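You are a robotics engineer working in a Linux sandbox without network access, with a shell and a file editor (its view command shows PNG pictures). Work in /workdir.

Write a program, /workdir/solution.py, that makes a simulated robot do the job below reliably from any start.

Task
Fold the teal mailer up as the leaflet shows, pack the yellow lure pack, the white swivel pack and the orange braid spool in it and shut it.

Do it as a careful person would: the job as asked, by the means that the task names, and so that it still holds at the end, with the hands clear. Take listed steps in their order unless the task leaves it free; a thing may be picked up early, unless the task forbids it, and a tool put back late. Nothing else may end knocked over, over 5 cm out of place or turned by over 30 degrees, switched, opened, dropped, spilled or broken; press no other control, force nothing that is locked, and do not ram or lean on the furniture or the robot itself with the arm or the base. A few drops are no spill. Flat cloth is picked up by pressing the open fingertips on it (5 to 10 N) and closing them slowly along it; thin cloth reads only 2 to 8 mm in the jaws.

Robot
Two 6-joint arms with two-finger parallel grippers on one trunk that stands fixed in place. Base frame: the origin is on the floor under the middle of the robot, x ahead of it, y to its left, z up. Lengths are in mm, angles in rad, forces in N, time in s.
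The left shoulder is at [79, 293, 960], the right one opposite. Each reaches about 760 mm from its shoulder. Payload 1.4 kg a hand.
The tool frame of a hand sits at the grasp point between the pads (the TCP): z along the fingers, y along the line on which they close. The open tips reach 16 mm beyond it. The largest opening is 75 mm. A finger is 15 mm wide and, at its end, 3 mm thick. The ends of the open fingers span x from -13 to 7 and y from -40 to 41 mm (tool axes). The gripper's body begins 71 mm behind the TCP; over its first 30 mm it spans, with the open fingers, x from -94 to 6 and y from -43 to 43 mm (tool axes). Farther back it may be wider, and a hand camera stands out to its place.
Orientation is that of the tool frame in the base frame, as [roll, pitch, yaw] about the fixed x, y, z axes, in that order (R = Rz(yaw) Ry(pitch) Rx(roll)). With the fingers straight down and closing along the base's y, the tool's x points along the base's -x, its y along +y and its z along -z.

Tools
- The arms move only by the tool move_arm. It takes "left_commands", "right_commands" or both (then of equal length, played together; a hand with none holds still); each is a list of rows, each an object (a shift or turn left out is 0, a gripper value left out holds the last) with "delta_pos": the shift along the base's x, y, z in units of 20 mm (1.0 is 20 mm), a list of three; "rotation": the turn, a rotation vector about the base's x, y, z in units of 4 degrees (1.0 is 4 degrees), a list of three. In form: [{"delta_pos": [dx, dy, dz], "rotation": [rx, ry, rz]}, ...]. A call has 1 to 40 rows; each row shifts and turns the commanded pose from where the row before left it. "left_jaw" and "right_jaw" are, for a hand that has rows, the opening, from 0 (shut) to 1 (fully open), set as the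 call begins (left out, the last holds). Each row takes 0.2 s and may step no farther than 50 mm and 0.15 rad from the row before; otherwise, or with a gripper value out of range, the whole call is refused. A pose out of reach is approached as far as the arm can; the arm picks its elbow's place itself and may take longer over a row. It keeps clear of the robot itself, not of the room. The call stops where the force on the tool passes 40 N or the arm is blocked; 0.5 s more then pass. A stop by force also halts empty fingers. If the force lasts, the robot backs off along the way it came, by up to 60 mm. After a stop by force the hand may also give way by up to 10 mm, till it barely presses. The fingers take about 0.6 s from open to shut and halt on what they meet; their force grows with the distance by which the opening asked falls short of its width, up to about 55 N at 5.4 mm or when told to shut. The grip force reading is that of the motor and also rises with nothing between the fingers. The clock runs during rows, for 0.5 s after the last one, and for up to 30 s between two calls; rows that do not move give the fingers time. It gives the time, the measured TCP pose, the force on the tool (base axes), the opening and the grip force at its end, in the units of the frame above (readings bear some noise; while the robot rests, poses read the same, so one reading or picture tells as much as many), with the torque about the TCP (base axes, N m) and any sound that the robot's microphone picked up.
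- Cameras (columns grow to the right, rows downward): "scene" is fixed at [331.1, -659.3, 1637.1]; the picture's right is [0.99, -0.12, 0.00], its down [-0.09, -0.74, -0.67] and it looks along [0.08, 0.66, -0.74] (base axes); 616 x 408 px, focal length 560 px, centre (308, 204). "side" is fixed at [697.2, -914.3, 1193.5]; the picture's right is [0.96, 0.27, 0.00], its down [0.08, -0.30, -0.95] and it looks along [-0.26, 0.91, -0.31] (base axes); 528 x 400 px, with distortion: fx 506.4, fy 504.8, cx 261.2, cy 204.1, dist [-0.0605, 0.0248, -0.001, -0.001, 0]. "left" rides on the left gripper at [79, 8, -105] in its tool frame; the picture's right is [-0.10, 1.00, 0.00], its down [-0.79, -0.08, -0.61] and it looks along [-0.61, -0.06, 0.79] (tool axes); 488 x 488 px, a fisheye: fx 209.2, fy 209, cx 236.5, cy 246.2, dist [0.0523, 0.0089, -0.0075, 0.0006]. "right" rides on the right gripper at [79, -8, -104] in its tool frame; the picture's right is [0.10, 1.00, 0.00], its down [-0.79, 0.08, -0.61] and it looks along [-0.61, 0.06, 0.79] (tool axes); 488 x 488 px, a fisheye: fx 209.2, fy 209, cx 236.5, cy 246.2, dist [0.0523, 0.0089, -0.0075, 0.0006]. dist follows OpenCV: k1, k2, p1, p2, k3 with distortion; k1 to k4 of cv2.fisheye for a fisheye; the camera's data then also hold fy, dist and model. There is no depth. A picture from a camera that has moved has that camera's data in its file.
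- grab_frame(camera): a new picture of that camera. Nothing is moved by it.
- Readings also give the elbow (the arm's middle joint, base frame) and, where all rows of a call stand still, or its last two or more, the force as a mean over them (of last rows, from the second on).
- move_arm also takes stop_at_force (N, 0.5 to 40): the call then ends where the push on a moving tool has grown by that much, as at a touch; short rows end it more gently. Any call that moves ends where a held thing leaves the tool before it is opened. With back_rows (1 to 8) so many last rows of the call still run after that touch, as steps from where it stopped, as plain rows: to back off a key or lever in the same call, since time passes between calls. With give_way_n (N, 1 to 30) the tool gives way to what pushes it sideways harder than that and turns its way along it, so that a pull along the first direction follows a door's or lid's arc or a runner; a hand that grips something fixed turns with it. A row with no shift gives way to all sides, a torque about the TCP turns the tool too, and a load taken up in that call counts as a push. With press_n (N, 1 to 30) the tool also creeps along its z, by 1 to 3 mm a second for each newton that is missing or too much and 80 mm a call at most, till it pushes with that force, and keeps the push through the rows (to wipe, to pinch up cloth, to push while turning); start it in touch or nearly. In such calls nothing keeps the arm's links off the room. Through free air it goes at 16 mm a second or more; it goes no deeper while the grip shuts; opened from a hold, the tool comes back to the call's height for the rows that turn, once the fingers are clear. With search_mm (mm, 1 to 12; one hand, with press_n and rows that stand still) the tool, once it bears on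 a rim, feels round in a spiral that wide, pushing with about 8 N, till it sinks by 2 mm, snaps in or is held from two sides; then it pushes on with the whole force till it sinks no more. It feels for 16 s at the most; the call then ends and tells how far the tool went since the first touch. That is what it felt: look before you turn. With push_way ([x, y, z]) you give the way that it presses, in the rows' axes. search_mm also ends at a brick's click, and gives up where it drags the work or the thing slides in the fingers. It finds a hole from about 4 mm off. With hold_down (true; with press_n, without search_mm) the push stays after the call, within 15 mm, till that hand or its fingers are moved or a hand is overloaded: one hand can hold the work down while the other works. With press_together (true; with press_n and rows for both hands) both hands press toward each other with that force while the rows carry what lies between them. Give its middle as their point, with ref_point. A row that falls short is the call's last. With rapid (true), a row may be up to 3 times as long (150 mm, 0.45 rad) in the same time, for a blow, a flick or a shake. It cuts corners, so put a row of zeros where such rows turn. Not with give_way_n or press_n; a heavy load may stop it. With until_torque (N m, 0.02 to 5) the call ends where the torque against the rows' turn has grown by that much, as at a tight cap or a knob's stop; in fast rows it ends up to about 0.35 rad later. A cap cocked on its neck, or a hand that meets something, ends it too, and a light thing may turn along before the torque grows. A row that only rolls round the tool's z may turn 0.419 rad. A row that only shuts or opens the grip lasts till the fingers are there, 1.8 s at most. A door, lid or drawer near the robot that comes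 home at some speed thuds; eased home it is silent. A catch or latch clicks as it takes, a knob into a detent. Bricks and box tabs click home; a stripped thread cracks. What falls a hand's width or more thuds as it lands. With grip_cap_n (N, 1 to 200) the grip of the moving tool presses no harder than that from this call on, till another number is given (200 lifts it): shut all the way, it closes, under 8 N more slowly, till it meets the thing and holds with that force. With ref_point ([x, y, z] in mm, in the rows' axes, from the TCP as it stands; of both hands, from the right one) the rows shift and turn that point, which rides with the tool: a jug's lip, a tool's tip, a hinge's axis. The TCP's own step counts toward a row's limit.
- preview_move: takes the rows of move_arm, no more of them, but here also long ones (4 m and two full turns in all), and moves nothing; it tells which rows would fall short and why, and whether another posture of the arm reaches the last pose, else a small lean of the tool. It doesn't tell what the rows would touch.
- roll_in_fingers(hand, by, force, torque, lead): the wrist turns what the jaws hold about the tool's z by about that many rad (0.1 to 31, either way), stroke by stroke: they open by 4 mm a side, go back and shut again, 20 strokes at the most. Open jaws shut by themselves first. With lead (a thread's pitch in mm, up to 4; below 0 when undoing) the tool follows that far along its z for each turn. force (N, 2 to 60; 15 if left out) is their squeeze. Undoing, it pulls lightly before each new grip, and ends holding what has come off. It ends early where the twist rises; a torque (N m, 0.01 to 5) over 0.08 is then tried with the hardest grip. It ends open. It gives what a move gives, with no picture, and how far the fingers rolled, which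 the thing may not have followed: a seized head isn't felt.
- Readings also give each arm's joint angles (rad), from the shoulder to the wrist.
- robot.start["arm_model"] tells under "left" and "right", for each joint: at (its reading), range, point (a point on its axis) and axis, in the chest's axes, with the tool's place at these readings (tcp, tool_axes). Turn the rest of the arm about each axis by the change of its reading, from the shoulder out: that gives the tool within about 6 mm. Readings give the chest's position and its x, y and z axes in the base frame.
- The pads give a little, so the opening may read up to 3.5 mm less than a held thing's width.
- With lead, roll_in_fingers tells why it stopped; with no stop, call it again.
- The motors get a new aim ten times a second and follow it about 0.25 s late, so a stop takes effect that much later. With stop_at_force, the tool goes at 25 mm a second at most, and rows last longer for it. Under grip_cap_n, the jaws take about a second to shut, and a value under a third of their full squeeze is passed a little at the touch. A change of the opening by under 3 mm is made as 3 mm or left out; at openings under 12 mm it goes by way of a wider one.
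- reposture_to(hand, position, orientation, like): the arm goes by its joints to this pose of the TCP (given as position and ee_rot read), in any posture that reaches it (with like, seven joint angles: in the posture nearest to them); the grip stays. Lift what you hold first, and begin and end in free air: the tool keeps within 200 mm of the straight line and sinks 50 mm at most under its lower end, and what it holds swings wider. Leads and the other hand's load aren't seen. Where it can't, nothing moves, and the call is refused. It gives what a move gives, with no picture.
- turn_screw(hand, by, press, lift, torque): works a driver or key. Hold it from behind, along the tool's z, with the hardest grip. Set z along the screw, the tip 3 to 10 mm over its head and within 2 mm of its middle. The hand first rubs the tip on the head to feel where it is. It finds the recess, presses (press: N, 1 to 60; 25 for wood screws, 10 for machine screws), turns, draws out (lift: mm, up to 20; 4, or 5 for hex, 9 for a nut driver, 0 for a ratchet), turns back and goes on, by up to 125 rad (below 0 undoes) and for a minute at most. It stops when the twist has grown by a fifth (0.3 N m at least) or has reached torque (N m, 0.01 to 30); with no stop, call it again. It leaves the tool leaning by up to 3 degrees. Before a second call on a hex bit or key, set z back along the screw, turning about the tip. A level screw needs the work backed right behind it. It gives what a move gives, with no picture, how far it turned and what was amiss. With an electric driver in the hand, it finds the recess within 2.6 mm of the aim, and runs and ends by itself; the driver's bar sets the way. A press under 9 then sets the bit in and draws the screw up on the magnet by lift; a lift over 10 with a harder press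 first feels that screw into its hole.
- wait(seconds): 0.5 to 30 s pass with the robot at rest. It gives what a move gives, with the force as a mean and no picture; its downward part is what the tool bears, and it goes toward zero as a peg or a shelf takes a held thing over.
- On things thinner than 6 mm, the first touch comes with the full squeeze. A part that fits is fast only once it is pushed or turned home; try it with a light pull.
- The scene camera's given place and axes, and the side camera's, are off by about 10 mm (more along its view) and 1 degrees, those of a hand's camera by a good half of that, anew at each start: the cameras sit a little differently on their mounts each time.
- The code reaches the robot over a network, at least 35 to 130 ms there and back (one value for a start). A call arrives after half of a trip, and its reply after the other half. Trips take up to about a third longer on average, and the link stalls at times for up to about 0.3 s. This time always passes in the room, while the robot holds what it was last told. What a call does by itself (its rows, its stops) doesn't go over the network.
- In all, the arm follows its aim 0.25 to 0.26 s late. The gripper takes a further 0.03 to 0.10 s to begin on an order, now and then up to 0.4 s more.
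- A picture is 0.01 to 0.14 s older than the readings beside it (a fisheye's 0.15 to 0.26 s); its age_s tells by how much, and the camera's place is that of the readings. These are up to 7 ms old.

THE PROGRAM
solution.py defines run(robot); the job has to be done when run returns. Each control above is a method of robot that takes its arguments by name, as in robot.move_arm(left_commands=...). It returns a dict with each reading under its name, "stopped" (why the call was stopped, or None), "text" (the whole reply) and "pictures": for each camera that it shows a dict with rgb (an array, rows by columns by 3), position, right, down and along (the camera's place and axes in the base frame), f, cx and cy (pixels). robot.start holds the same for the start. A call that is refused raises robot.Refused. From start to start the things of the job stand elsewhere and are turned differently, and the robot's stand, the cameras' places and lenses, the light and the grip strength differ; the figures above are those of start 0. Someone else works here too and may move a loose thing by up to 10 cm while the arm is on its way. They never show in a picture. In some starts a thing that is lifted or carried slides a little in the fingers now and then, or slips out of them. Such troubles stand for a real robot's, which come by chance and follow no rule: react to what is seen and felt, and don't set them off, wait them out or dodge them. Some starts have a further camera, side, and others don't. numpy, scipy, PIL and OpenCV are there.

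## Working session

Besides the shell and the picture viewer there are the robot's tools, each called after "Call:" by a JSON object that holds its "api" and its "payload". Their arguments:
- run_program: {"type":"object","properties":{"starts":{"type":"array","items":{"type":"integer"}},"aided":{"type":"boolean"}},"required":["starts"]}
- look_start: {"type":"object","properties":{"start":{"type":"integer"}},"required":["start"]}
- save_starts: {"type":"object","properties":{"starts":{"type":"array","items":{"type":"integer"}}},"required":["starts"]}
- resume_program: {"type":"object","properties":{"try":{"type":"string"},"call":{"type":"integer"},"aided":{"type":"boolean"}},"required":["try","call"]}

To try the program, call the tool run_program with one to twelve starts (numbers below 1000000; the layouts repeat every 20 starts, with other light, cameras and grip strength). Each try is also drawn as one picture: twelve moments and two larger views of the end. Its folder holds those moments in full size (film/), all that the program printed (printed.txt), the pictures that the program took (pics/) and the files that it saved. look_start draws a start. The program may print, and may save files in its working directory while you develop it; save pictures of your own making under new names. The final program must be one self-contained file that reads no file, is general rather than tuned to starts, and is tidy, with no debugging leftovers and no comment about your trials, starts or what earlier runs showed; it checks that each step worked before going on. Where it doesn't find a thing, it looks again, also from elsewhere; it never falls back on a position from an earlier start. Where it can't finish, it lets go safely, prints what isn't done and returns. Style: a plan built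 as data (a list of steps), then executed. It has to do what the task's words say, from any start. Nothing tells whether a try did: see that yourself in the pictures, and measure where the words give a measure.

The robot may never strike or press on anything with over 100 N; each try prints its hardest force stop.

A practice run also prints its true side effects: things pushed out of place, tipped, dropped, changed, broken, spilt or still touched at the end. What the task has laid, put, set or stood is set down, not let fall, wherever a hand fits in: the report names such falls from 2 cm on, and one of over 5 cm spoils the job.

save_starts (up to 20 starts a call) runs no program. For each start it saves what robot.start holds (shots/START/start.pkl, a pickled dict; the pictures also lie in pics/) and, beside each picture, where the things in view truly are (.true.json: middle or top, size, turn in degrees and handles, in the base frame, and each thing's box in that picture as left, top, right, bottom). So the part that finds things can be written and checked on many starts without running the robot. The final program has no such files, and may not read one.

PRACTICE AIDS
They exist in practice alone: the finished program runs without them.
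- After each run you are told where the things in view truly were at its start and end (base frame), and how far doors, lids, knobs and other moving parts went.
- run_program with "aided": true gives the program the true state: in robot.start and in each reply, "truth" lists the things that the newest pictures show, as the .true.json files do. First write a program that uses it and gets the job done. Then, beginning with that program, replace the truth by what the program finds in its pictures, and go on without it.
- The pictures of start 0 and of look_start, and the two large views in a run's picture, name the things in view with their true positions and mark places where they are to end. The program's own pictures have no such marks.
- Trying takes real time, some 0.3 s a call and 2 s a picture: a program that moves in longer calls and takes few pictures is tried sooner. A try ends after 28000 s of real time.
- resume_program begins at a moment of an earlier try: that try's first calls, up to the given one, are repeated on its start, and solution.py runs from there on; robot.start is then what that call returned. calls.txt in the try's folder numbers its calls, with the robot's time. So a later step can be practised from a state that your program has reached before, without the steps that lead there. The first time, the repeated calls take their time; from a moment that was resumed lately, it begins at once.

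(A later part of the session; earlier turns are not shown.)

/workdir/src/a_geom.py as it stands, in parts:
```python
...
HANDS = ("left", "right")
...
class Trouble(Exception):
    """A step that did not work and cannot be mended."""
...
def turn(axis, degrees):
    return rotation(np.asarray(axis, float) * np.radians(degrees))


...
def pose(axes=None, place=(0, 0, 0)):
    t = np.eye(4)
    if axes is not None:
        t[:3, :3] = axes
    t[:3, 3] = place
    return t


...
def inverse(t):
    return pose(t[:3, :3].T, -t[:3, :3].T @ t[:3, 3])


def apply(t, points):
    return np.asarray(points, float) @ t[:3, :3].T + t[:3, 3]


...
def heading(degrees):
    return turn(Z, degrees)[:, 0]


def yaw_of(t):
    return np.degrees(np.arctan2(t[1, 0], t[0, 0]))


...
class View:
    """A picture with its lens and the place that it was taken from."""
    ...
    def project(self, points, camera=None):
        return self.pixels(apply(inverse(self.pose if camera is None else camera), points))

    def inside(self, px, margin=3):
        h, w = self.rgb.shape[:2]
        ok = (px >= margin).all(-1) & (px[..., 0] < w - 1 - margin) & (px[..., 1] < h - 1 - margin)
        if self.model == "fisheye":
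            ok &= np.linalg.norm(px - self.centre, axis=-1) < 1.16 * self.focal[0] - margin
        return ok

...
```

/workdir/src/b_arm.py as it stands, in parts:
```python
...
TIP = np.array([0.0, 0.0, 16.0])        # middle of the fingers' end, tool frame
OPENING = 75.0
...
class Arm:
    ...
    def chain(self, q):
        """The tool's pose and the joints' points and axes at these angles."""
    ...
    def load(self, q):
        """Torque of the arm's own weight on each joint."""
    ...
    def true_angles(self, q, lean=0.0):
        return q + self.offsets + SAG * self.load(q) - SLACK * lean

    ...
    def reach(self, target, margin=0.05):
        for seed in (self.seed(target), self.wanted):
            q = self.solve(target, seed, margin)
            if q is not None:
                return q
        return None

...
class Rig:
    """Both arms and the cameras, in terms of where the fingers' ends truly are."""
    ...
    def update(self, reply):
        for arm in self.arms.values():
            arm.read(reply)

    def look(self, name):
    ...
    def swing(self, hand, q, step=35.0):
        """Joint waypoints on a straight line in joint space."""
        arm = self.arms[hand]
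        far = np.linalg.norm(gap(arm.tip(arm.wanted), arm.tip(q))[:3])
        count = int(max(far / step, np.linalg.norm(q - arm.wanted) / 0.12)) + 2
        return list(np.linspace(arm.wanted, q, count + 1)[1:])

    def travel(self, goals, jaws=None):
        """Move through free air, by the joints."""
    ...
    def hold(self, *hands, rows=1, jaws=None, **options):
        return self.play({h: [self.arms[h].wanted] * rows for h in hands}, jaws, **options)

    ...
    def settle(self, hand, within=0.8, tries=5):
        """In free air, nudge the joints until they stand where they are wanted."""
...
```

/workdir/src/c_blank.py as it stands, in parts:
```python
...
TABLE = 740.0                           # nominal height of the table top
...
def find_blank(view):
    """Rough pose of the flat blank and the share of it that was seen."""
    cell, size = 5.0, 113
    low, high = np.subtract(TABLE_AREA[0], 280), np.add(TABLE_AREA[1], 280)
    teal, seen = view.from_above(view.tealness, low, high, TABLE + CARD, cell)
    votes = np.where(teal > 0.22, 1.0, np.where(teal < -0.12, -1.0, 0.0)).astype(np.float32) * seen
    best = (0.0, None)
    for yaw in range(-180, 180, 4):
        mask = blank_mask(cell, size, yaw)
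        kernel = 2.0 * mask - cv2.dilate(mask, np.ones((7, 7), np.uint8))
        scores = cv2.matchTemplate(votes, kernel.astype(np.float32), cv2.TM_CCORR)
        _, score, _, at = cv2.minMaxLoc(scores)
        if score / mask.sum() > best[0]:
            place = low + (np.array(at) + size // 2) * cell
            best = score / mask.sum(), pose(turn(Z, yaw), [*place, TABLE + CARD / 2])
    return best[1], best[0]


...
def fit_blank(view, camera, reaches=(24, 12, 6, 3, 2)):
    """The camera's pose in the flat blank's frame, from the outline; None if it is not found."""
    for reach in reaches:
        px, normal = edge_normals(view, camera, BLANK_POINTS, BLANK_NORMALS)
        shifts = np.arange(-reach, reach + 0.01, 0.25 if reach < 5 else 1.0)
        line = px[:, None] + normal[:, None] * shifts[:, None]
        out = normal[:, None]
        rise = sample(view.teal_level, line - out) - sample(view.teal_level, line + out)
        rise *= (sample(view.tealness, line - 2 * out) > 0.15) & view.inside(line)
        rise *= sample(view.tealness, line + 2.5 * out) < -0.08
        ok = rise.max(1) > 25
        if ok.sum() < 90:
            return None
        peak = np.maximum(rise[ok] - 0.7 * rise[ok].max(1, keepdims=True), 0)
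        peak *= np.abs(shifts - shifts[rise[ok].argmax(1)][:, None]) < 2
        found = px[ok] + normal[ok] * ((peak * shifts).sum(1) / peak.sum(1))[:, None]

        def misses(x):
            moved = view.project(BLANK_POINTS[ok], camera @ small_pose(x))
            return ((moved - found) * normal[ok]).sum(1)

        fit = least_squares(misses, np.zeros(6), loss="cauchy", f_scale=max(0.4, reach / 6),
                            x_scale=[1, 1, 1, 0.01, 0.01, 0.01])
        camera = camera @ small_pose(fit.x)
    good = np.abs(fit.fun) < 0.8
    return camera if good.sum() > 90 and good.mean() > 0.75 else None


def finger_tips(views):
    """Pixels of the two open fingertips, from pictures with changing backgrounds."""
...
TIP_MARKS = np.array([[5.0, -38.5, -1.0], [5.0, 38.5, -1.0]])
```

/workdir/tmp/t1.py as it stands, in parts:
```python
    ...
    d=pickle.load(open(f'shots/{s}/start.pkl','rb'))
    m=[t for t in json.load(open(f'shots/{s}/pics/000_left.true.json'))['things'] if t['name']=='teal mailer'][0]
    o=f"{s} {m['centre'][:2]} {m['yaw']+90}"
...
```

```bash
cd /workdir; cat > src/d_calib.py <<'E'
from c_blank import *
# ---------------------------------------------------------------- calibration

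PARK = {"left": pose(aim(-Z, -X), (290, 430, 930)), "right": pose(aim(-Z, -X), (290, -330, 930))}
OVERVIEWS = [pose(aim(-Z, -X), p) for p in ((390, 150, 900), (350, 0, 900), (350, 300, 900))]
# Shift from the blank's middle, then lean outward, lean sideways and roll of the tool.
SURVEY = {
    "left": [((20, 0, 110), 0, 0, 0), ((70, 60, 80), 30, 20, 50), ((-20, 70, 90), -5, -25, 60),
             ((-30, -70, 80), 5, 25, -40), ((90, -60, 120), 35, -25, -60), ((40, -110, 70), 10, -20, 40),
             ((100, 20, 70), 10, 25, -10), ((0, 100, 70), 20, 0, -65), ((50, 0, 150), 30, 0, 10)],
    "right": [((0, -110, 110), 10, 0, 0), ((50, -140, 80), 5, 20, 50), ((-50, -130, 80), 0, -25, -40),
              ((-20, -40, 80), 25, 25, -30), ((60, -40, 110), 40, -20, 40), ((-40, -80, 70), 15, -20, 55),
              ((70, -110, 70), 30, 25, -55), ((10, 0, 90), 35, 0, 0), ((-10, -170, 130), 0, 0, -20)],
}


def survey(rig, hand, middle):
    """Pictures of the flat blank from postures that exercise every joint."""
    arm, views = rig.arms[hand], []
    for shift, outward, sideways, roll in SURVEY[hand]:
        place = np.array([*middle[:2], TABLE]) + shift
        dx, dy = place[:2] - arm.points[0, :2]
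        for more in (0, 10, 20, 30):
            axes = (turn(Z, np.degrees(np.arctan2(dy, dx))) @ turn(Y, -outward - more)
                    @ turn(X, sideways) @ turn(Z, roll) @ aim(-Z, -X))
            if arm.reach(pose(axes, place), 0.12) is not None:
                rig.travel({hand: pose(axes, place)}, {hand: OPENING})
                rig.hold(hand)
                views.append(rig.look(hand))
                break
    rig.travel({hand: PARK[hand]})
    return views


def sight_blank(view):
    rough, share = find_blank(view)
    return fit_blank(view, inverse(rough) @ view.pose) if share > 0.3 else None


def solve_calibration(rig, views, blank):
    """Joint offsets, camera mounts and the blank's pose; also each picture's miss in mm."""
    sights = [(v, sight_blank(v)) for h in HANDS for v in views[h]]
    sights = [(v, camera) for v, camera in sights if camera is not None]
    tips = {h: finger_tips(views[h]) for h in HANDS}

    def unpack(x):
        for i, arm in enumerate(rig.arms.values()):
            arm.offsets, arm.mount = x[12 * i:12 * i + 6], x[12 * i + 6:12 * i + 12]
        return pose(turn(Z, x[27]), x[24:27])

    def picture_misses(x):
        frame, rows = unpack(x), []
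        for view, camera in sights:
            arm = rig.arms[view.name]
            tip = arm.chain(arm.true_angles(*view.joints))[0] @ pose(place=TIP)
            rows.append(gap(tip, frame @ camera @ inverse(arm.camera(np.eye(4)))))
        return np.array(rows) / [0.6, 0.6, 0.6, 0.003, 0.003, 0.003]

    def misses(x):
        parts = [picture_misses(x).ravel(), (x - first) / spread]
        for h, arm in rig.arms.items():
            parts.append((views[h][0].project(TIP_MARKS, arm.camera(np.eye(4))) - tips[h]).ravel() / 0.4)
        return np.concatenate(parts)

    first = np.r_[np.zeros(24), blank[:3, 3], yaw_of(blank)]
    spread = np.r_[([0.015] * 3 + [0.04] * 3 + [5] * 3 + [0.01] * 3) * 2, 50, 50, 1, 10]
    x = least_squares(misses, first, x_scale=spread).x
    x = least_squares(misses, x, x_scale=spread, loss="soft_l1", f_scale=2.0).x
    errors = np.linalg.norm(picture_misses(x)[:, :3], axis=1) * 0.6
    return unpack(x), {h: errors[[v.name == h for v, _ in sights]] for h in HANDS}


def calibrate(rig):
    """Find the blank and use it as a target to learn how arms and cameras truly stand."""
    rig.travel({"right": PARK["right"]}, {"right": OPENING})
    for overview in OVERVIEWS * 2:
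        rig.travel({"left": overview}, {"left": OPENING})
        blank, share = find_blank(rig.look("left"))
        if share < 0.5:
            continue
        middle = apply(blank, [20, 0, 0])
        views = {h: survey(rig, h, middle) for h in HANDS}
        blank, errors = solve_calibration(rig, views, blank)
        print(blank[:3, 3].round(1), round(yaw_of(blank), 2), {h: e.round(1) for h, e in errors.items()})
        rig.survey_views = views
        if all(len(e) >= 5 and np.sort(e)[-2] < 2.5 for e in errors.values()):
            for name in rig.fixed:
                view = rig.look(name)
                camera = sight_blank(view)
                if camera is not None:
                    rig.fixed[name] = blank @ camera @ inverse(view.given)
            return blank
    raise Trouble("the flat mailer was not found")
E
cat > dev/devlib.py <<'E'
import sys, pickle, os, glob
sys.path.insert(0,'/workdir/src')
from d_calib import *
np.set_printoptions(precision=1,suppress=True,linewidth=200)
class Spy:
    "counts calls, keeps the last truth"
    def __init__(s,robot,n=0): s._r=robot; s.n=n; s.start=robot.start; s.Refused=robot.Refused; s.truth={}; s.fresh=[]; s._t(robot.start)
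    def _t(s,r):
        s.fresh=[t['name'].replace('teal mailer ','') for t in r.get('truth',[])]
        for t in r.get('truth',[]): s.truth[t['name'].replace('teal mailer ','')]=t
    def __getattr__(s,k):
        if k.startswith('_'): raise AttributeError(k)
        def f(**kw):
            s.n+=1; r=getattr(s._r,k)(**kw); s._t(r); s.last=r; return r
        return f
def save(rig,name,**extra):
    rob=rig.robot; rig.robot=None; sv=rig.__dict__.pop('survey_views',None)
    pickle.dump((rig,rob.n,extra),open(f'ck_{name}.pkl','wb')); rig.robot=rob
    print('CHECKPOINT',name,'call',rob.n)
def restore(robot,run,name):
    rig,n,extra=pickle.load(open(glob.glob(f'/workdir/runs/{run:03d}_*/ck_{name}.pkl')[0],'rb'))
    rig.robot=Spy(robot,n); return rig,extra
SHORT={'front wall':'F','back wall':'B','lid':'lid','tuck flap':'tuck'}
def short(n): return SHORT.get(n) or ''.join(w[0] for w in n.split()).upper()
def angles(rig):
    r=rig.robot; m=r.truth.get('teal mailer')
    return f"box {m['centre']} {m['yaw']+90:.0f} t{m.get('tilt')} "+' '.join(f"{short(n)}={r.truth[n]['now']:.0f}" for n in sorted(r.fresh) if 'now' in r.truth[n] and abs(r.truth[n]['now'])>.7)
def keep(view,name):
    pickle.dump({k:v for k,v in view.__dict__.items() if k not in('tealness','teal_level')},open(name+'.view','wb'))
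def loadview(path):
    d=pickle.load(open(path,'rb')); v=View.__new__(View); v.__dict__.update(d)
    red,green,blue=cv2.split(v.rgb.astype(np.float32)); v.tealness=(green+blue-2*red)/(red+green+blue+30); v.teal_level=green+blue-red
    return v
E
cat > solution.py <<'E'
import sys; sys.path.insert(0,'/workdir/dev')
from devlib import *
def run(robot):
    rig=Rig(Spy(robot)); B=calibrate(rig)
    for h in HANDS:
        for i,v in enumerate(rig.survey_views[h]): keep(v,f'cal_{h}{i}')
        print(h,rig.arms[h].offsets*1e3,rig.arms[h].mount*[1,1,1,1e3,1e3,1e3])
    save(rig,'cal',B=B)
    # gripper views
    P=np.array([330,60,860.]); k=0
    for jaw,yaw in ((75,180),(0,180),(0,225),(0,270),(75,270),(0,135),(0,90)):
        T=pose(aim(-Z,heading(yaw)),P+[0,0,0])
        if rig.arms['left'].reach(T) is None: print('no',yaw); continue
        rig.travel({'left':T},{'left':jaw}); print(rig.settle('left'))
        if k==0: rig.travel({'right':pose(aim([0,.35,-1],[0,1,0]) if 0 else aim([0,1,-.12],[0,0,1]),P+[0,-130,-50])}) if 0 else rig.travel({'right':pose(aim([0,1,-.6],[-1,0,0]),P+[40,-130,-30])})
        keep(rig.look('right'),f'grip{k}'); k+=1
E
```

```text
(no output)
```

Call:
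{"api": "run_program", "payload": {"starts": [8], "aided": true}}

```text
start 8: the program ran to its end; ended at 121 s after 89 calls; force stops 0; side effects: none; picture: runs/005_start8/film.png
truly, at the start (base frame, mm): teal mailer middle [347.0, 160.0, 741.0], turned -90.0 degrees; yellow lure pack middle [494.0, -191.0, 762.0], turned -89.0 degrees; teal mailer inside top [351.0, 160.0, 743.0], turned -90.0 degrees; white swivel pack middle [354.0, -203.0, 761.0], turned -89.0 degrees; orange braid spool middle [426.0, -172.0, 761.0], turned -89.0 degrees; teal mailer right inner wall middle [348.0, -27.0, 741.0], turned to 0.0 degrees (shut 90.0, open 0.0); teal mailer front wall middle [264.0, 160.0, 741.0], turned to 0.0 degrees (shut 90.0, open 0.0); teal mailer right wall top middle [348.0, 5.0, 741.0], turned to 0.0 degrees (shut 90.0, open 0.0); order board middle [426.0, -192.0, 746.0], turned -89.0 degrees; teal mailer right front ear middle [266.0, 46.0, 741.0], turned to -0.0 degrees (shut 90.0, open 0.0); teal mailer right outer wall middle [348.0, 37.0, 741.0], turned to -0.0 degrees (shut 90.0, open 0.0); teal mailer back wall middle [430.0, 160.0, 741.0], turned to -0.0 degrees (shut 90.0, open 0.0); teal mailer left front ear middle [265.0, 273.0, 741.0], turned to -0.0 degrees (shut 90.0, open 0.0); teal mailer left outer wall middle [347.0, 282.0, 741.0], turned to -0.0 degrees (shut 90.0, open 0.0); teal mailer right back ear middle [429.0, 47.0, 741.0], turned to 0.0 degrees (shut 90.0, open 0.0); teal mailer left wall top middle [346.0, 315.0, 741.0], turned to 0.0 degrees (shut 90.0, open 0.0)
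truly, at the end (base frame, mm): teal mailer middle [347.0, 160.0, 741.0], turned -90.0 degrees; yellow lure pack middle [494.0, -191.0, 762.0], turned -89.0 degrees; teal mailer inside top [351.0, 160.0, 743.0], turned -90.0 degrees; white swivel pack middle [354.0, -203.0, 761.0], turned -89.0 degrees; orange braid spool middle [426.0, -172.0, 761.0], turned -89.0 degrees; teal mailer right inner wall middle [348.0, -27.0, 741.0], turned to 0.0 degrees (shut 90.0, open 0.0); teal mailer right wall top middle [348.0, 5.0, 741.0], turned to 0.0 degrees (shut 90.0, open 0.0); teal mailer right outer wall middle [348.0, 37.0, 741.0], turned to -0.0 degrees (shut 90.0, open 0.0); teal mailer right front ear middle [266.0, 46.0, 741.0], turned to -0.0 degrees (shut 90.0, open 0.0); order board middle [426.0, -192.0, 746.0], turned -89.0 degrees; teal mailer right back ear middle [429.0, 47.0, 741.0], turned to 0.0 degrees (shut 90.0, open 0.0); teal mailer front wall middle [264.0, 160.0, 741.0], turned to 0.0 degrees (shut 90.0, open 0.0); teal mailer back wall middle [430.0, 160.0, 741.0], turned to -0.0 degrees (shut 90.0, open 0.0); teal mailer right lid wing middle [513.0, 57.0, 741.0], turned to 0.0 degrees (shut 90.0, open 0.0); teal mailer lid middle [512.0, 161.0, 741.0], turned to -0.0 degrees (shut 90.0, open 0.0); teal mailer left outer wall middle [347.0, 282.0, 741.0], turned to -0.0 degrees (shut 90.0, open 0.0)
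truly, parts that move: teal mailer right inner wall turns from 90 (shut) to 0 (open) degrees: 0 at the start, 0 to 0 on the way, 0 at the end; teal mailer front wall turns from 90 (shut) to 0 (open) degrees: 0 at the start, 0 to 0 on the way, 0 at the end; teal mailer right wall top turns from 90 (shut) to 0 (open) degrees: 0 at the start, 0 to 0 on the way, 0 at the end; teal mailer right front ear turns from 90 (shut) to 0 (open) degrees: -0 at the start, -0 to -0 on the way, -0 at the end; teal mailer right outer wall turns from 90 (shut) to 0 (open) degrees: -0 at the start, -0 to -0 on the way, -0 at the end; teal mailer back wall turns from 90 (shut) to 0 (open) degrees: -0 at the start, -0 to -0 on the way, -0 at the end; teal mailer left front ear turns from 90 (shut) to 0 (open) degrees: -0 at the start, -0 to -0 on the way, -0 at the end; teal mailer left outer wall turns from 90 (shut) to 0 (open) degrees: -0 at the start, -0 to -0 on the way, -0 at the end
[346.2 160.8 741. ] 0.86 {'left': array([0.6, 1.5, 1.7, 1.4, 0.9, 1.6, 1. , 0.7, 0.8]), 'right': array([2.5, 2.1, 0.7, 1.4, 0.7, 1.8, 1.7, 0.5, 1.6])}
left [-10.  -11.8   1.1  -2.5  -6.6 -20.5] [-1.2  2.9  8.8 -5.4 -0.9 -0.1]
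right [   7.8    9.1  -33.7   -7.     3.9 -115.6] [  1.3  -5.8 -12.3  -7.1  -7.1  -5.4]
CHECKPOINT cal call 61
[-0.1  0.4  0.5]
[-0.2  0.4  0.3]
[-1.2 -0.6 -1. ]
no 270
no 270
[-0.7  0.3 -0.1]
[0.3 0.1 0.3]
```

```bash
cd /workdir; cat > tmp/t2.py <<'E'
import sys; sys.path.insert(0,'dev')
from devlib import *
import c_blank, d_calib
np.set_printoptions(precision=2)
class R: pass
# mean over starts with nominal mounts
obs=[]
for s in range(20):
    r=R(); r.start=pickle.load(open(f'shots/{s}/start.pkl','rb')); rig=Rig(r)
    for h in HANDS:
        v=View(h,r.start['pictures'][h]); T=rig.arms[h].reading@pose(place=TIP); v.hands={h:(T,75)}
        obs.append((v,inverse(T)@v.given,finger_tips([v])))
f=lambda x:np.concatenate([(v.project([[x[0],-x[1],x[2]],[x[0],x[1],x[2]]],c)-t).ravel() for v,c,t in obs])
for y in (38,38.5,39):
    s=least_squares(lambda x:f([x[0],y,x[1]]),[5,-1],loss='soft_l1',f_scale=5); print(y,s.x,np.median(np.abs(s.fun)))
print(obs[0][1].round(3),obs[1][1].round(3),obs[2][1].round(3))
ims=[]
for h in HANDS:
    vs=[loadview(f'runs/005_start8/cal_{h}{i}.view') for i in range(9)]
    t=finger_tips(vs); print(t)
    im=np.median([v.rgb for v in vs],0).astype(np.uint8)
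    for p in t:
        x0,y0=np.round(p).astype(int)-20; c=cv2.resize(im[y0:y0+40,x0:x0+40],None,fx=8,fy=8,interpolation=cv2.INTER_CUBIC)
        cv2.circle(c,tuple(np.round((p-[x0,y0])*8+3.5).astype(int)),2,(255,0,0),-1); ims.append(c)
top=np.hstack(ims)
g=np.hstack([cv2.resize(loadview(f'runs/005_start8/grip{i}.view').rgb,(256,256),interpolation=cv2.INTER_AREA) for i in range(5)])
cv2.imwrite('tmp/a.png',np.vstack([top,g])[...,::-1])
E
python3 tmp/t2.py
```

```text
38 [ 6.32 -3.47] 4.249209769557851
38.5 [ 5.4 -2. ] 4.2816539749281475
39 [ 4.49 -0.53] 4.346103164056984
[[  -0.1    -0.79   -0.61   79.21]
 [   0.99   -0.08   -0.06    7.55]
 [  -0.     -0.61    0.79 -121.03]
 [   0.      0.      0.      1.  ]] [[   0.1    -0.79   -0.61   78.72]
 [   0.99    0.08    0.06   -7.78]
 [   0.     -0.61    0.79 -118.83]
 [   0.      0.      0.      1.  ]] [[  -0.1    -0.79   -0.61   79.34]
 [   0.99   -0.08   -0.06    7.81]
 [  -0.     -0.61    0.79 -121.05]
 [   0.      0.      0.      1.  ]]
[[177.82 222.76]
 [298.12 213.01]]
[[183.51 229.72]
 [288.85 238.  ]]
```

View /workdir/tmp/a.png

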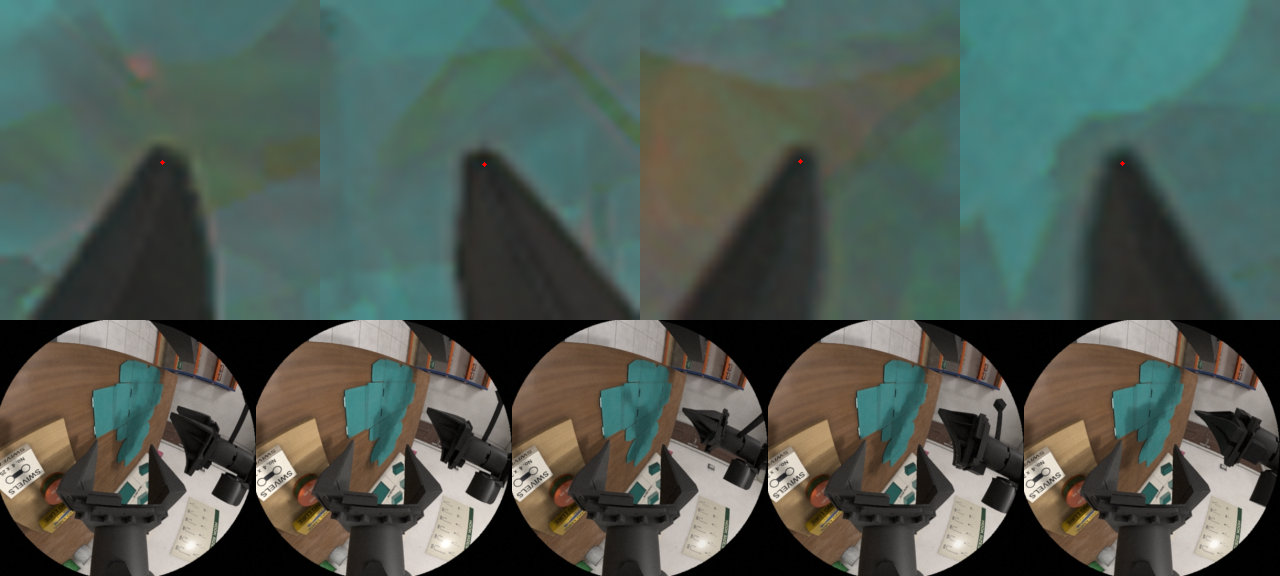

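```bash
cd /workdir; cat > tmp/t3.py <<'E'
import sys; sys.path.insert(0,'dev')
from devlib import *
ims=[]
for k,pl,off in ((1,'xz',0),(0,'xz',-39),(4,'yz',4)):
    v=loadview(f'runs/005_start8/grip{k}.view'); T=v.hands['left'][0]; print('cam in tool',(inverse(T)@v.pose)[:3,3])
    a,z=np.meshgrid(np.arange(-110,30,.25) if pl=='xz' else np.arange(-70,70,.25),np.arange(-150,15,.25))
    P=np.dstack([a,0*a+off,z]) if pl=='xz' else np.dstack([0*a+off,a,z])
    px=v.project(apply(T,P)).astype(np.float32); im=cv2.remap((255*(v.rgb/255)**.6).astype(np.uint8),px[...,0],px[...,1],cv2.INTER_CUBIC)
    for t in range(-150,80,10):
        x=int((t-a[0,0])*4); y=int((t+150)*4)
        cv2.putText(im,str(t),(x-10,655),0,.33,(255,255,0)); cv2.putText(im,str(t),(0,y+3),0,.33,(255,255,0))
        for s in range(-150,20,10): cv2.circle(im,(x,int((s+150)*4)),1,(255,0,0),-1)
    ims.append(im)
cv2.imwrite('tmp/a.png',np.hstack(ims)[...,::-1])
E
python3 tmp/t3.py
```

```text
cam in tool [  53.2 -242.   -26.9]
cam in tool [  54.7 -243.   -26.2]
cam in tool [-242.6  -56.2  -25.7]
```

View /workdir/tmp/a.png

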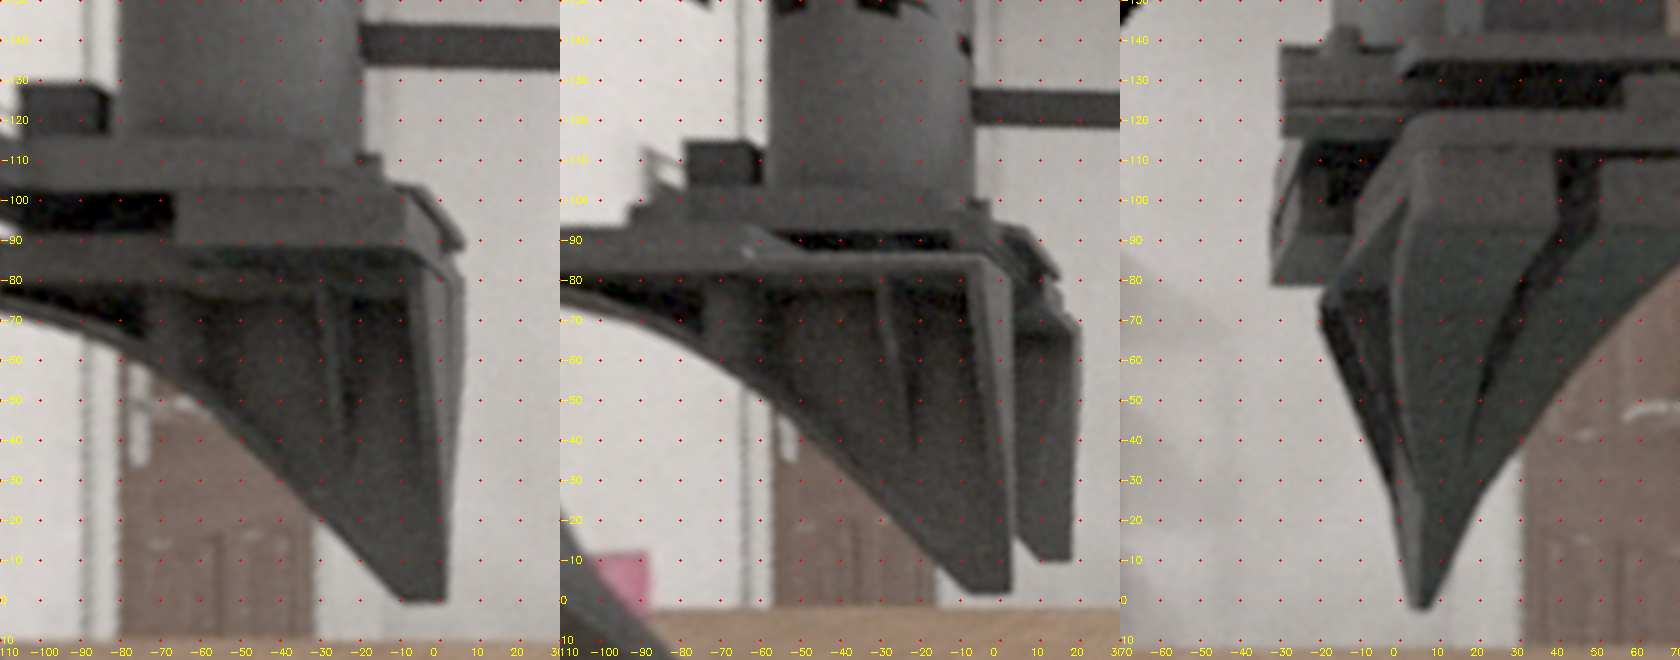

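```bash
cd /workdir; cat > solution.py <<'E'
import sys; sys.path.insert(0,'/workdir/dev')
from devlib import *
def run(robot):
    rig=Rig(Spy(robot)); rng=np.random.default_rng(int(robot.start['left_position'][0]))
    rig.travel({"right": PARK["right"],'left':OVERVIEWS[0]})
    B,_=find_blank(rig.look('left')); c=B[:3,3]
    for h in HANDS:
        arm=rig.arms[h]; k=0
        while k<36:
            p=c+[rng.uniform(-70,130),rng.uniform(-140,160) if h=='left' else rng.uniform(-220,40),rng.uniform(90,150)]
            base=np.degrees(np.arctan2(p[1]-arm.points[0,1],p[0]-60))
            R=turn(Z,base)@turn(Y,rng.uniform(-55,20))@turn(X,rng.uniform(-50,50))@turn(Z,rng.uniform(-105,105))@aim(-Z,-X)
            T=pose(R,p); q=arm.reach(T,.1)
            if q is None or p[0]>520: continue
            v=View(h,robot.start['pictures'][h]); px=v.project(apply(B,BLANK_POINTS),arm.camera(T))
            if (v.inside(px)&(px[:,1]<270)).mean()<.6: continue
            low=min(apply(arm.tip(w),[[0,0,0],[0,40,0],[0,-40,0],[-110,60,-80],[-110,-60,-80],[90,0,-120]])[:,2].min() for w in rig.swing(h,q))
            if low<785: continue
            rig.travel({h:T}); rig.hold(h); keep(rig.look(h),f'cal_{h}{k}'); k+=1
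        rig.travel({h:PARK[h]})
E
```

```text
(no output)
```

Call:
{"api": "run_program", "payload": {"starts": [8,6]}}

```text
start 8: the program ran to its end; ended at 343 s after 220 calls; force stops 0; side effects: none; picture: runs/006_start8/film.png
truly, at the start (base frame, mm): teal mailer middle [347.0, 160.0, 741.0], turned -90.0 degrees; yellow lure pack middle [494.0, -191.0, 762.0], turned -89.0 degrees; teal mailer inside top [351.0, 160.0, 743.0], turned -90.0 degrees; white swivel pack middle [354.0, -203.0, 761.0], turned -89.0 degrees; orange braid spool middle [426.0, -172.0, 761.0], turned -89.0 degrees; teal mailer right inner wall middle [348.0, -27.0, 741.0], turned to 0.0 degrees (shut 90.0, open 0.0); teal mailer front wall middle [264.0, 160.0, 741.0], turned to 0.0 degrees (shut 90.0, open 0.0); teal mailer right wall top middle [348.0, 5.0, 741.0], turned to 0.0 degrees (shut 90.0, open 0.0); order board middle [426.0, -192.0, 746.0], turned -89.0 degrees; teal mailer right front ear middle [266.0, 46.0, 741.0], turned to -0.0 degrees (shut 90.0, open 0.0); teal mailer right outer wall middle [348.0, 37.0, 741.0], turned to -0.0 degrees (shut 90.0, open 0.0); teal mailer back wall middle [430.0, 160.0, 741.0], turned to -0.0 degrees (shut 90.0, open 0.0); teal mailer left front ear middle [265.0, 273.0, 741.0], turned to -0.0 degrees (shut 90.0, open 0.0); teal mailer left outer wall middle [347.0, 282.0, 741.0], turned to -0.0 degrees (shut 90.0, open 0.0); teal mailer right back ear middle [429.0, 47.0, 741.0], turned to 0.0 degrees (shut 90.0, open 0.0); teal mailer left wall top middle [346.0, 315.0, 741.0], turned to 0.0 degrees (shut 90.0, open 0.0)
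truly, at the end (base frame, mm): teal mailer middle [347.0, 160.0, 741.0], turned -90.0 degrees; yellow lure pack middle [494.0, -191.0, 762.0], turned -89.0 degrees; teal mailer inside top [351.0, 160.0, 743.0], turned -90.0 degrees; white swivel pack middle [354.0, -203.0, 761.0], turned -89.0 degrees; orange braid spool middle [426.0, -172.0, 761.0], turned -89.0 degrees; teal mailer left inner wall middle [346.0, 347.0, 741.0], turned to 0.0 degrees (shut 90.0, open 0.0); teal mailer left wall top middle [346.0, 315.0, 741.0], turned to 0.0 degrees (shut 90.0, open 0.0); teal mailer left outer wall middle [347.0, 282.0, 741.0], turned to -0.0 degrees (shut 90.0, open 0.0); teal mailer left front ear middle [265.0, 273.0, 741.0], turned to -0.0 degrees (shut 90.0, open 0.0); order board middle [426.0, -192.0, 746.0], turned -89.0 degrees; teal mailer left back ear middle [428.0, 274.0, 741.0], turned to 0.0 degrees (shut 90.0, open 0.0); teal mailer front wall middle [264.0, 160.0, 741.0], turned to 0.0 degrees (shut 90.0, open 0.0); teal mailer left lid wing middle [512.0, 264.0, 741.0], turned to 0.0 degrees (shut 90.0, open 0.0); teal mailer right inner wall middle [348.0, -27.0, 741.0], turned to 0.0 degrees (shut 90.0, open 0.0); teal mailer back wall middle [430.0, 160.0, 741.0], turned to -0.0 degrees (shut 90.0, open 0.0); teal mailer right wall top middle [348.0, 5.0, 741.0], turned to 0.0 degrees (shut 90.0, open 0.0)
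truly, parts that move: teal mailer right inner wall turns from 90 (shut) to 0 (open) degrees: 0 at the start, 0 to 0 on the way, 0 at the end; teal mailer front wall turns from 90 (shut) to 0 (open) degrees: 0 at the start, 0 to 0 on the way, 0 at the end; teal mailer right wall top turns from 90 (shut) to 0 (open) degrees: 0 at the start, 0 to 0 on the way, 0 at the end; teal mailer right front ear turns from 90 (shut) to 0 (open) degrees: -0 at the start, -0 to -0 on the way, -0 at the end; teal mailer right outer wall turns from 90 (shut) to 0 (open) degrees: -0 at the start, -0 to -0 on the way, -0 at the end; teal mailer back wall turns from 90 (shut) to 0 (open) degrees: -0 at the start, -0 to -0 on the way, -0 at the end; teal mailer left front ear turns from 90 (shut) to 0 (open) degrees: -0 at the start, -0 to -0 on the way, -0 at the end; teal mailer left outer wall turns from 90 (shut) to 0 (open) degrees: -0 at the start, -0 to -0 on the way, -0 at the end
The arm was stopped: ["left hand out of reach, approached as far as the arm can: row 4 (row 4: the arm would meet the robot's body; short by 3.0 mm and 0.052 rad)"]
The arm was stopped: ["right hand out of reach, approached as far as the arm can: row 20 (row 20: the arm would meet the robot's body; short by 6.0 mm and 0.105 rad)"]
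The arm was stopped: ["right hand out of reach, approached as far as the arm can: row 16 (row 16: the arm would meet the robot's body; short by 8.0 mm and 0.052 rad)"]
The arm was stopped: ["right hand out of reach, approached as far as the arm can: row 1 (row 1: the arm would meet the robot's body; short by 7.0 mm and 0.105 rad)"]
The arm was stopped: ["right hand out of reach, approached as far as the arm can: row 3 (row 3: the arm would meet the robot's body; short by 6.0 mm and 0.017 rad)"]
The arm was stopped: ["right hand out of reach, approached as far as the arm can: row 1 (row 1: the arm would meet the robot's body; short by 12.0 mm and 0.105 rad)"]
The arm was stopped: ["right hand out of reach, approached as far as the arm can: row 1 (row 1: the arm would meet the robot's body; short by 12.0 mm and 0.14 rad)"]

start 6: the program ran to its end; ended at 362 s after 220 calls; force stops 0; side effects: none; picture: runs/006_start6/film.png
truly, at the start (base frame, mm): teal mailer middle [366.0, 112.0, 741.0], turned -84.0 degrees; yellow lure pack middle [487.0, -172.0, 762.0], turned -80.0 degrees; teal mailer inside top [370.0, 113.0, 743.0], turned -84.0 degrees; white swivel pack middle [351.0, -207.0, 761.0], turned -80.0 degrees; orange braid spool middle [416.0, -164.0, 761.0], turned -80.0 degrees; teal mailer front wall middle [284.0, 103.0, 741.0], turned to 0.0 degrees (shut 90.0, open 0.0); teal mailer right front ear middle [298.0, -10.0, 741.0], turned to -0.0 degrees (shut 90.0, open 0.0); order board middle [420.0, -184.0, 746.0], turned -80.0 degrees; teal mailer left front ear middle [272.0, 216.0, 741.0], turned to -0.0 degrees (shut 90.0, open 0.0); teal mailer right outer wall middle [380.0, -9.0, 741.0], turned to -0.0 degrees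 (shut 90.0, open 0.0); teal mailer back wall middle [449.0, 122.0, 741.0], turned to -0.0 degrees (shut 90.0, open 0.0); teal mailer left outer wall middle [353.0, 234.0, 741.0], turned to -0.0 degrees (shut 90.0, open 0.0); teal mailer right wall top middle [384.0, -41.0, 741.0], turned to 0.0 degrees (shut 90.0, open 0.0); teal mailer left wall top middle [349.0, 266.0, 741.0], turned to 0.0 degrees (shut 90.0, open 0.0); teal mailer right inner wall middle [387.0, -73.0, 741.0], turned to 0.0 degrees (shut 90.0, open 0.0); teal mailer right back ear middle [460.0, 9.0, 741.0], turned to 0.0 degrees (shut 90.0, open 0.0)
truly, at the end (base frame, mm): teal mailer middle [366.0, 112.0, 741.0], turned -84.0 degrees; yellow lure pack middle [487.0, -172.0, 762.0], turned -80.0 degrees; teal mailer inside top [370.0, 113.0, 743.0], turned -84.0 degrees; white swivel pack middle [351.0, -207.0, 761.0], turned -80.0 degrees; orange braid spool middle [416.0, -164.0, 761.0], turned -80.0 degrees; teal mailer left inner wall middle [345.0, 298.0, 741.0], turned to 0.0 degrees (shut 90.0, open 0.0); teal mailer left wall top middle [349.0, 266.0, 741.0], turned to 0.0 degrees (shut 90.0, open 0.0); order board middle [420.0, -184.0, 746.0], turned -80.0 degrees; teal mailer left outer wall middle [353.0, 234.0, 741.0], turned to -0.0 degrees (shut 90.0, open 0.0); teal mailer left front ear middle [272.0, 216.0, 741.0], turned to -0.0 degrees (shut 90.0, open 0.0); teal mailer left back ear middle [435.0, 234.0, 741.0], turned to 0.0 degrees (shut 90.0, open 0.0); teal mailer right inner wall middle [387.0, -73.0, 741.0], turned to 0.0 degrees (shut 90.0, open 0.0); teal mailer left lid wing middle [519.0, 233.0, 741.0], turned to 0.0 degrees (shut 90.0, open 0.0); teal mailer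 right wall top middle [384.0, -41.0, 741.0], turned to 0.0 degrees (shut 90.0, open 0.0); teal mailer right front ear middle [298.0, -10.0, 741.0], turned to -0.0 degrees (shut 90.0, open 0.0); teal mailer front wall middle [284.0, 103.0, 741.0], turned to 0.0 degrees (shut 90.0, open 0.0)
truly, parts that move: teal mailer front wall turns from 90 (shut) to 0 (open) degrees: 0 at the start, 0 to 0 on the way, 0 at the end; teal mailer right front ear turns from 90 (shut) to 0 (open) degrees: -0 at the start, -0 to -0 on the way, -0 at the end; teal mailer left front ear turns from 90 (shut) to 0 (open) degrees: -0 at the start, -0 to -0 on the way, -0 at the end; teal mailer right outer wall turns from 90 (shut) to 0 (open) degrees: -0 at the start, -0 to -0 on the way, -0 at the end; teal mailer back wall turns from 90 (shut) to 0 (open) degrees: -0 at the start, -0 to -0 on the way, -0 at the end; teal mailer left outer wall turns from 90 (shut) to 0 (open) degrees: -0 at the start, -0 to -0 on the way, -0 at the end; teal mailer right wall top turns from 90 (shut) to 0 (open) degrees: 0 at the start, 0 to 0 on the way, 0 at the end; teal mailer left wall top turns from 90 (shut) to 0 (open) degrees: 0 at the start, 0 to 0 on the way, 0 at the end
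The arm was stopped: ["left hand out of reach, approached as far as the arm can: row 16 (row 16: the arm would meet the robot's body; short by 9.0 mm and 0.087 rad)"]
The arm was stopped: ["right hand out of reach, approached as far as the arm can: row 21 (row 21: the arm would meet the robot's body; short by 14.0 mm and 0.035 rad)"]
```

```bash
cd /workdir; cat > tmp/t4.py <<'E'
import sys; sys.path.insert(0,'dev')
from devlib import *
np.set_printoptions(precision=2)
class R: pass
D={}
for s in (8,6):
    for h in HANDS:
        vs=[loadview(f'runs/006_start{s}/cal_{h}{i}.view') for i in range(36)]
        L=[(v.joints,sight_blank(v),v.pose) for v in vs]
        D[s,h]=([l for l in L if l[1] is not None],finger_tips(vs),vs[0]); print(s,h,len(D[s,h][0]))
pickle.dump(D,open('tmp/cal2.pkl','wb'))
E
python3 tmp/t4.py
cat > tmp/t5.py <<'E'
import sys; sys.path.insert(0,'dev')
from devlib import *
import b_arm
np.set_printoptions(precision=2)
class R: pass
D=pickle.load(open('tmp/cal2.pkl','rb'))
true={8:(347,160,0),6:(366,112,6)}
rigs={}
for s in true:
    r=R(); r.start=pickle.load(open(f'shots/{s}/start.pkl','rb')); rigs[s]=Rig(r)
keys=list(D)
pre={k:[(q,lean,rigs[k[0]].arms[k[1]].load(q),cam) for (q,lean),cam,_ in D[k][0]] for k in keys}
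def run(feats,show=False,perarm=()):
    nf=len(feats); npa=len(perarm)
    def F(n,q,lean,g):
        return {'g':g,'lean':lean,'sg':np.tanh(g/.1),'leanfree':lean*(1-np.tanh(g/.2)**2),'sin':np.sin(q),'cos':np.cos(q),'q':q,'s2':np.sin(2*q),'c2':np.cos(2*q)}[n]
    na=12+6*npa
    def res(x,full=False):
        out=[];G=x[4*na+8:4*na+8+6*nf].reshape(nf,6); mk=x[-2:]; sc=1+x[-3]; E={}
        for i,k in enumerate(keys):
            arm=rigs[k[0]].arms[k[1]]; xa=x[na*i:na*i+na]; arm.mount=xa[6:12]; b=x[4*na+4*(i//2):4*na+4*(i//2)+4]; t=true[k[0]]
            B=pose(turn(Z,t[2]+b[3]),np.array([t[0],t[1],741.45])+b[:3]); C=arm.camera(np.eye(4)); Ci=inverse(C); e=[]
            for q,lean,g,cam in pre[k]:
                qq=q+xa[:6]+sum(G[j]*F(n,q,lean,g) for j,n in enumerate(feats))+sum(xa[12+6*j:18+6*j]*F(n,q,lean,g) for j,n in enumerate(perarm))
                c=cam.copy(); c[:3,3]*=sc
                a=arm.chain(qq)[0]@pose(place=TIP); bb=B@c@Ci; Rr=bb[:3,:3]@a[:3,:3].T
                e.append(np.r_[bb[:3,3]-a[:3,3],(Rr[2,1]-Rr[1,2])/2,(Rr[0,2]-Rr[2,0])/2,(Rr[1,0]-Rr[0,1])/2])
            e=np.array(e); E[k]=e; out.append((e/[.6,.6,.6,.003,.003,.003]).ravel())
            out.append((D[k][2].project([[mk[0]+5,-38.5,mk[1]-1.5],[mk[0]+5,38.5,mk[1]-1.5]],C)-D[k][1]).ravel()/.3)
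        out.append(x/spread)
        return E if full else np.concatenate(out)
    spread=np.r_[([.015]*3+[.04,.04,.08]+[8]*3+[.01]*3+[.01]*6*npa)*4,[5,5,3,2]*2,[.01]*6*nf,.005,3,3]
    s=least_squares(res,np.zeros(len(spread)),x_scale=spread,loss='soft_l1',f_scale=2,max_nfev=8); x=s.x
    E=res(x,True); e=np.vstack(list(E.values()))
    print(feats,perarm,'rms',e[:,:3].std(0),np.degrees(e[:,3:].std(0)),'blank',x[4*na:4*na+8],'scale',x[-3]*100,'marks',x[-2:])
    for j,n in enumerate(feats): print('    ',n,x[4*na+8+6*j:4*na+14+6*j]*1e3)
    if show:
        for i,k in enumerate(keys): print(k,x[na*i:na*i+6]*1e3,x[na*i+6:na*i+12]*[1,1,1,1e3,1e3,1e3],x[na*i+12:na*i+na]*1e3,E[k][:,:3].std(0))
run(['g','lean','sg'],True)
run(['g','lean','sg'],True,('lean',))
run(['g','lean','sg'],True,('sin','cos'))
E
time python3 tmp/t5.py
```

```text
8 left 36
8 right 33
6 left 36
6 right 35
['g', 'lean', 'sg'] () rms [0.93 1.04 1.13] [0.28 0.26 0.31] blank [-0.19 -0.98  0.29  0.59  4.38 -0.41  0.62  0.69] scale 0.04040017742597206 marks [ 0.02 -0.41]
     g [ 0.    0.58  0.1   0.52 -0.45  0.  ]
     lean [-2.43 -0.78  0.21 -0.91 -0.81 -1.18]
     sg [-0.   -1.4  -0.48  1.63 -0.44  0.  ]
(8, 'left') [ -4.62   0.33   0.9   -0.73  -7.89 -18.61] [-1.27  3.63  7.9  -3.75  0.16  0.82] [] [0.98 1.12 0.91]
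(8, 'right') [   6.69   -0.75   -3.58  -14.3     7.91 -118.39] [  0.05  -5.79 -11.74  -2.79  -0.75  -2.86] [] [1.13 0.95 1.38]
(6, 'left') [ -8.43  -1.    -0.   -13.35 -12.99  21.09] [-3.43 -0.17  2.19  0.19  2.24  2.24] [] [0.74 0.79 1.17]
(6, 'right') [  7.79  -1.72   1.6  -36.97   3.15 -47.47] [ 2.39 -5.45 -4.24 -2.92  0.94 -0.64] [] [0.62 0.67 0.95]
['g', 'lean', 'sg'] ('lean',) rms [0.88 0.97 1.09] [0.28 0.26 0.3 ] blank [-0.02 -0.98  0.31  0.57  4.38 -0.42  0.6   0.7 ] scale 0.04055133429926496 marks [ 0.04 -0.41]
     g [ 0.    0.6   0.03  0.49 -0.47  0.  ]
     lean [-2.12 -0.6   0.27 -0.7  -0.64 -0.93]
     sg [ 0.   -1.4  -0.41  1.57 -0.49  0.  ]
(8, 'left') [ -4.6    0.74   0.68  -1.    -8.26 -18.88] [-1.16  3.63  7.89 -3.74  0.28  0.88] [-1.81 -0.55  0.82 -0.17  1.   -0.4 ] [0.83 0.98 0.85]
(8, 'right') [   6.54   -0.57   -3.55  -14.35    8.14 -117.13] [  0.04  -5.74 -11.74  -2.86  -0.82  -2.88] [-0.61 -0.6  -0.11 -0.18 -0.72  0.09] [1.11 0.94 1.37]
(6, 'left') [ -8.47  -1.17   0.04 -12.97 -13.04  21.31] [-3.44 -0.19  2.18  0.17  2.3   2.28] [-0.3   0.68  0.27 -0.17 -0.29 -0.25] [0.75 0.78 1.11]
(6, 'right') [  7.7   -2.16   1.9  -36.6    3.16 -47.75] [ 2.32 -5.6  -4.19 -2.85  0.92 -0.64] [ 0.6  -0.14 -0.71 -0.18 -0.63 -0.38] [0.65 0.59 0.91]
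['g', 'lean', 'sg'] ('sin', 'cos') rms [0.86 0.97 1.07] [0.33 0.23 0.24] blank [-0.31 -0.97  0.26  0.7   4.47 -0.07  0.65  0.74] scale 0.036874430839013275 marks [ 0.02 -0.43]
     g [-0.    0.63  0.04  0.73 -0.47  0.  ]
     lean [-2.62 -0.85  0.09 -0.85 -0.8  -1.22]
     sg [ 0.   -1.32 -0.58  1.9  -0.42  0.  ]
(8, 'left') [ -3.73   0.35   0.94  -0.68  -8.19 -17.49] [-1.29  3.61  7.76 -3.98  0.33  0.93] [-2.76 -0.03 -0.24 -0.63 -0.05 -0.13 -0.37 -0.09 -0.69  0.35 -2.14 -0.58] [0.84 0.93 0.86]
(8, 'right') [   4.69   -0.44   -3.92  -11.4     9.5  -105.55] [  0.02  -5.71 -11.58  -2.54  -0.88  -2.7 ] [ 2.48 -0.4  -1.2  -1.08  0.55 -0.81  0.08  0.34 -0.45 -0.15  0.95 -0.71] [1.17 0.88 1.37]
(6, 'left') [ -7.38  -1.06   0.11 -13.13 -13.17  20.64] [-3.53 -0.09  1.93  0.19  2.49  2.47] [-2.43  0.97  0.43 -0.93 -0.62  0.18 -1.94 -0.75  0.6  -0.06 -0.73 -0.19] [0.7  0.72 1.05]
(6, 'right') [  5.84  -1.81   1.58 -36.35   3.   -47.85] [ 2.31 -5.53 -4.05 -3.03  1.03 -0.56] [ 2.67  0.25  0.72 -1.16  0.19 -0.13  0.88 -1.    0.37 -1.46  1.17 -0.06] [0.59 0.57 0.92]
real	0m53.688s
user	0m51.986s
sys	0m0.147s
```

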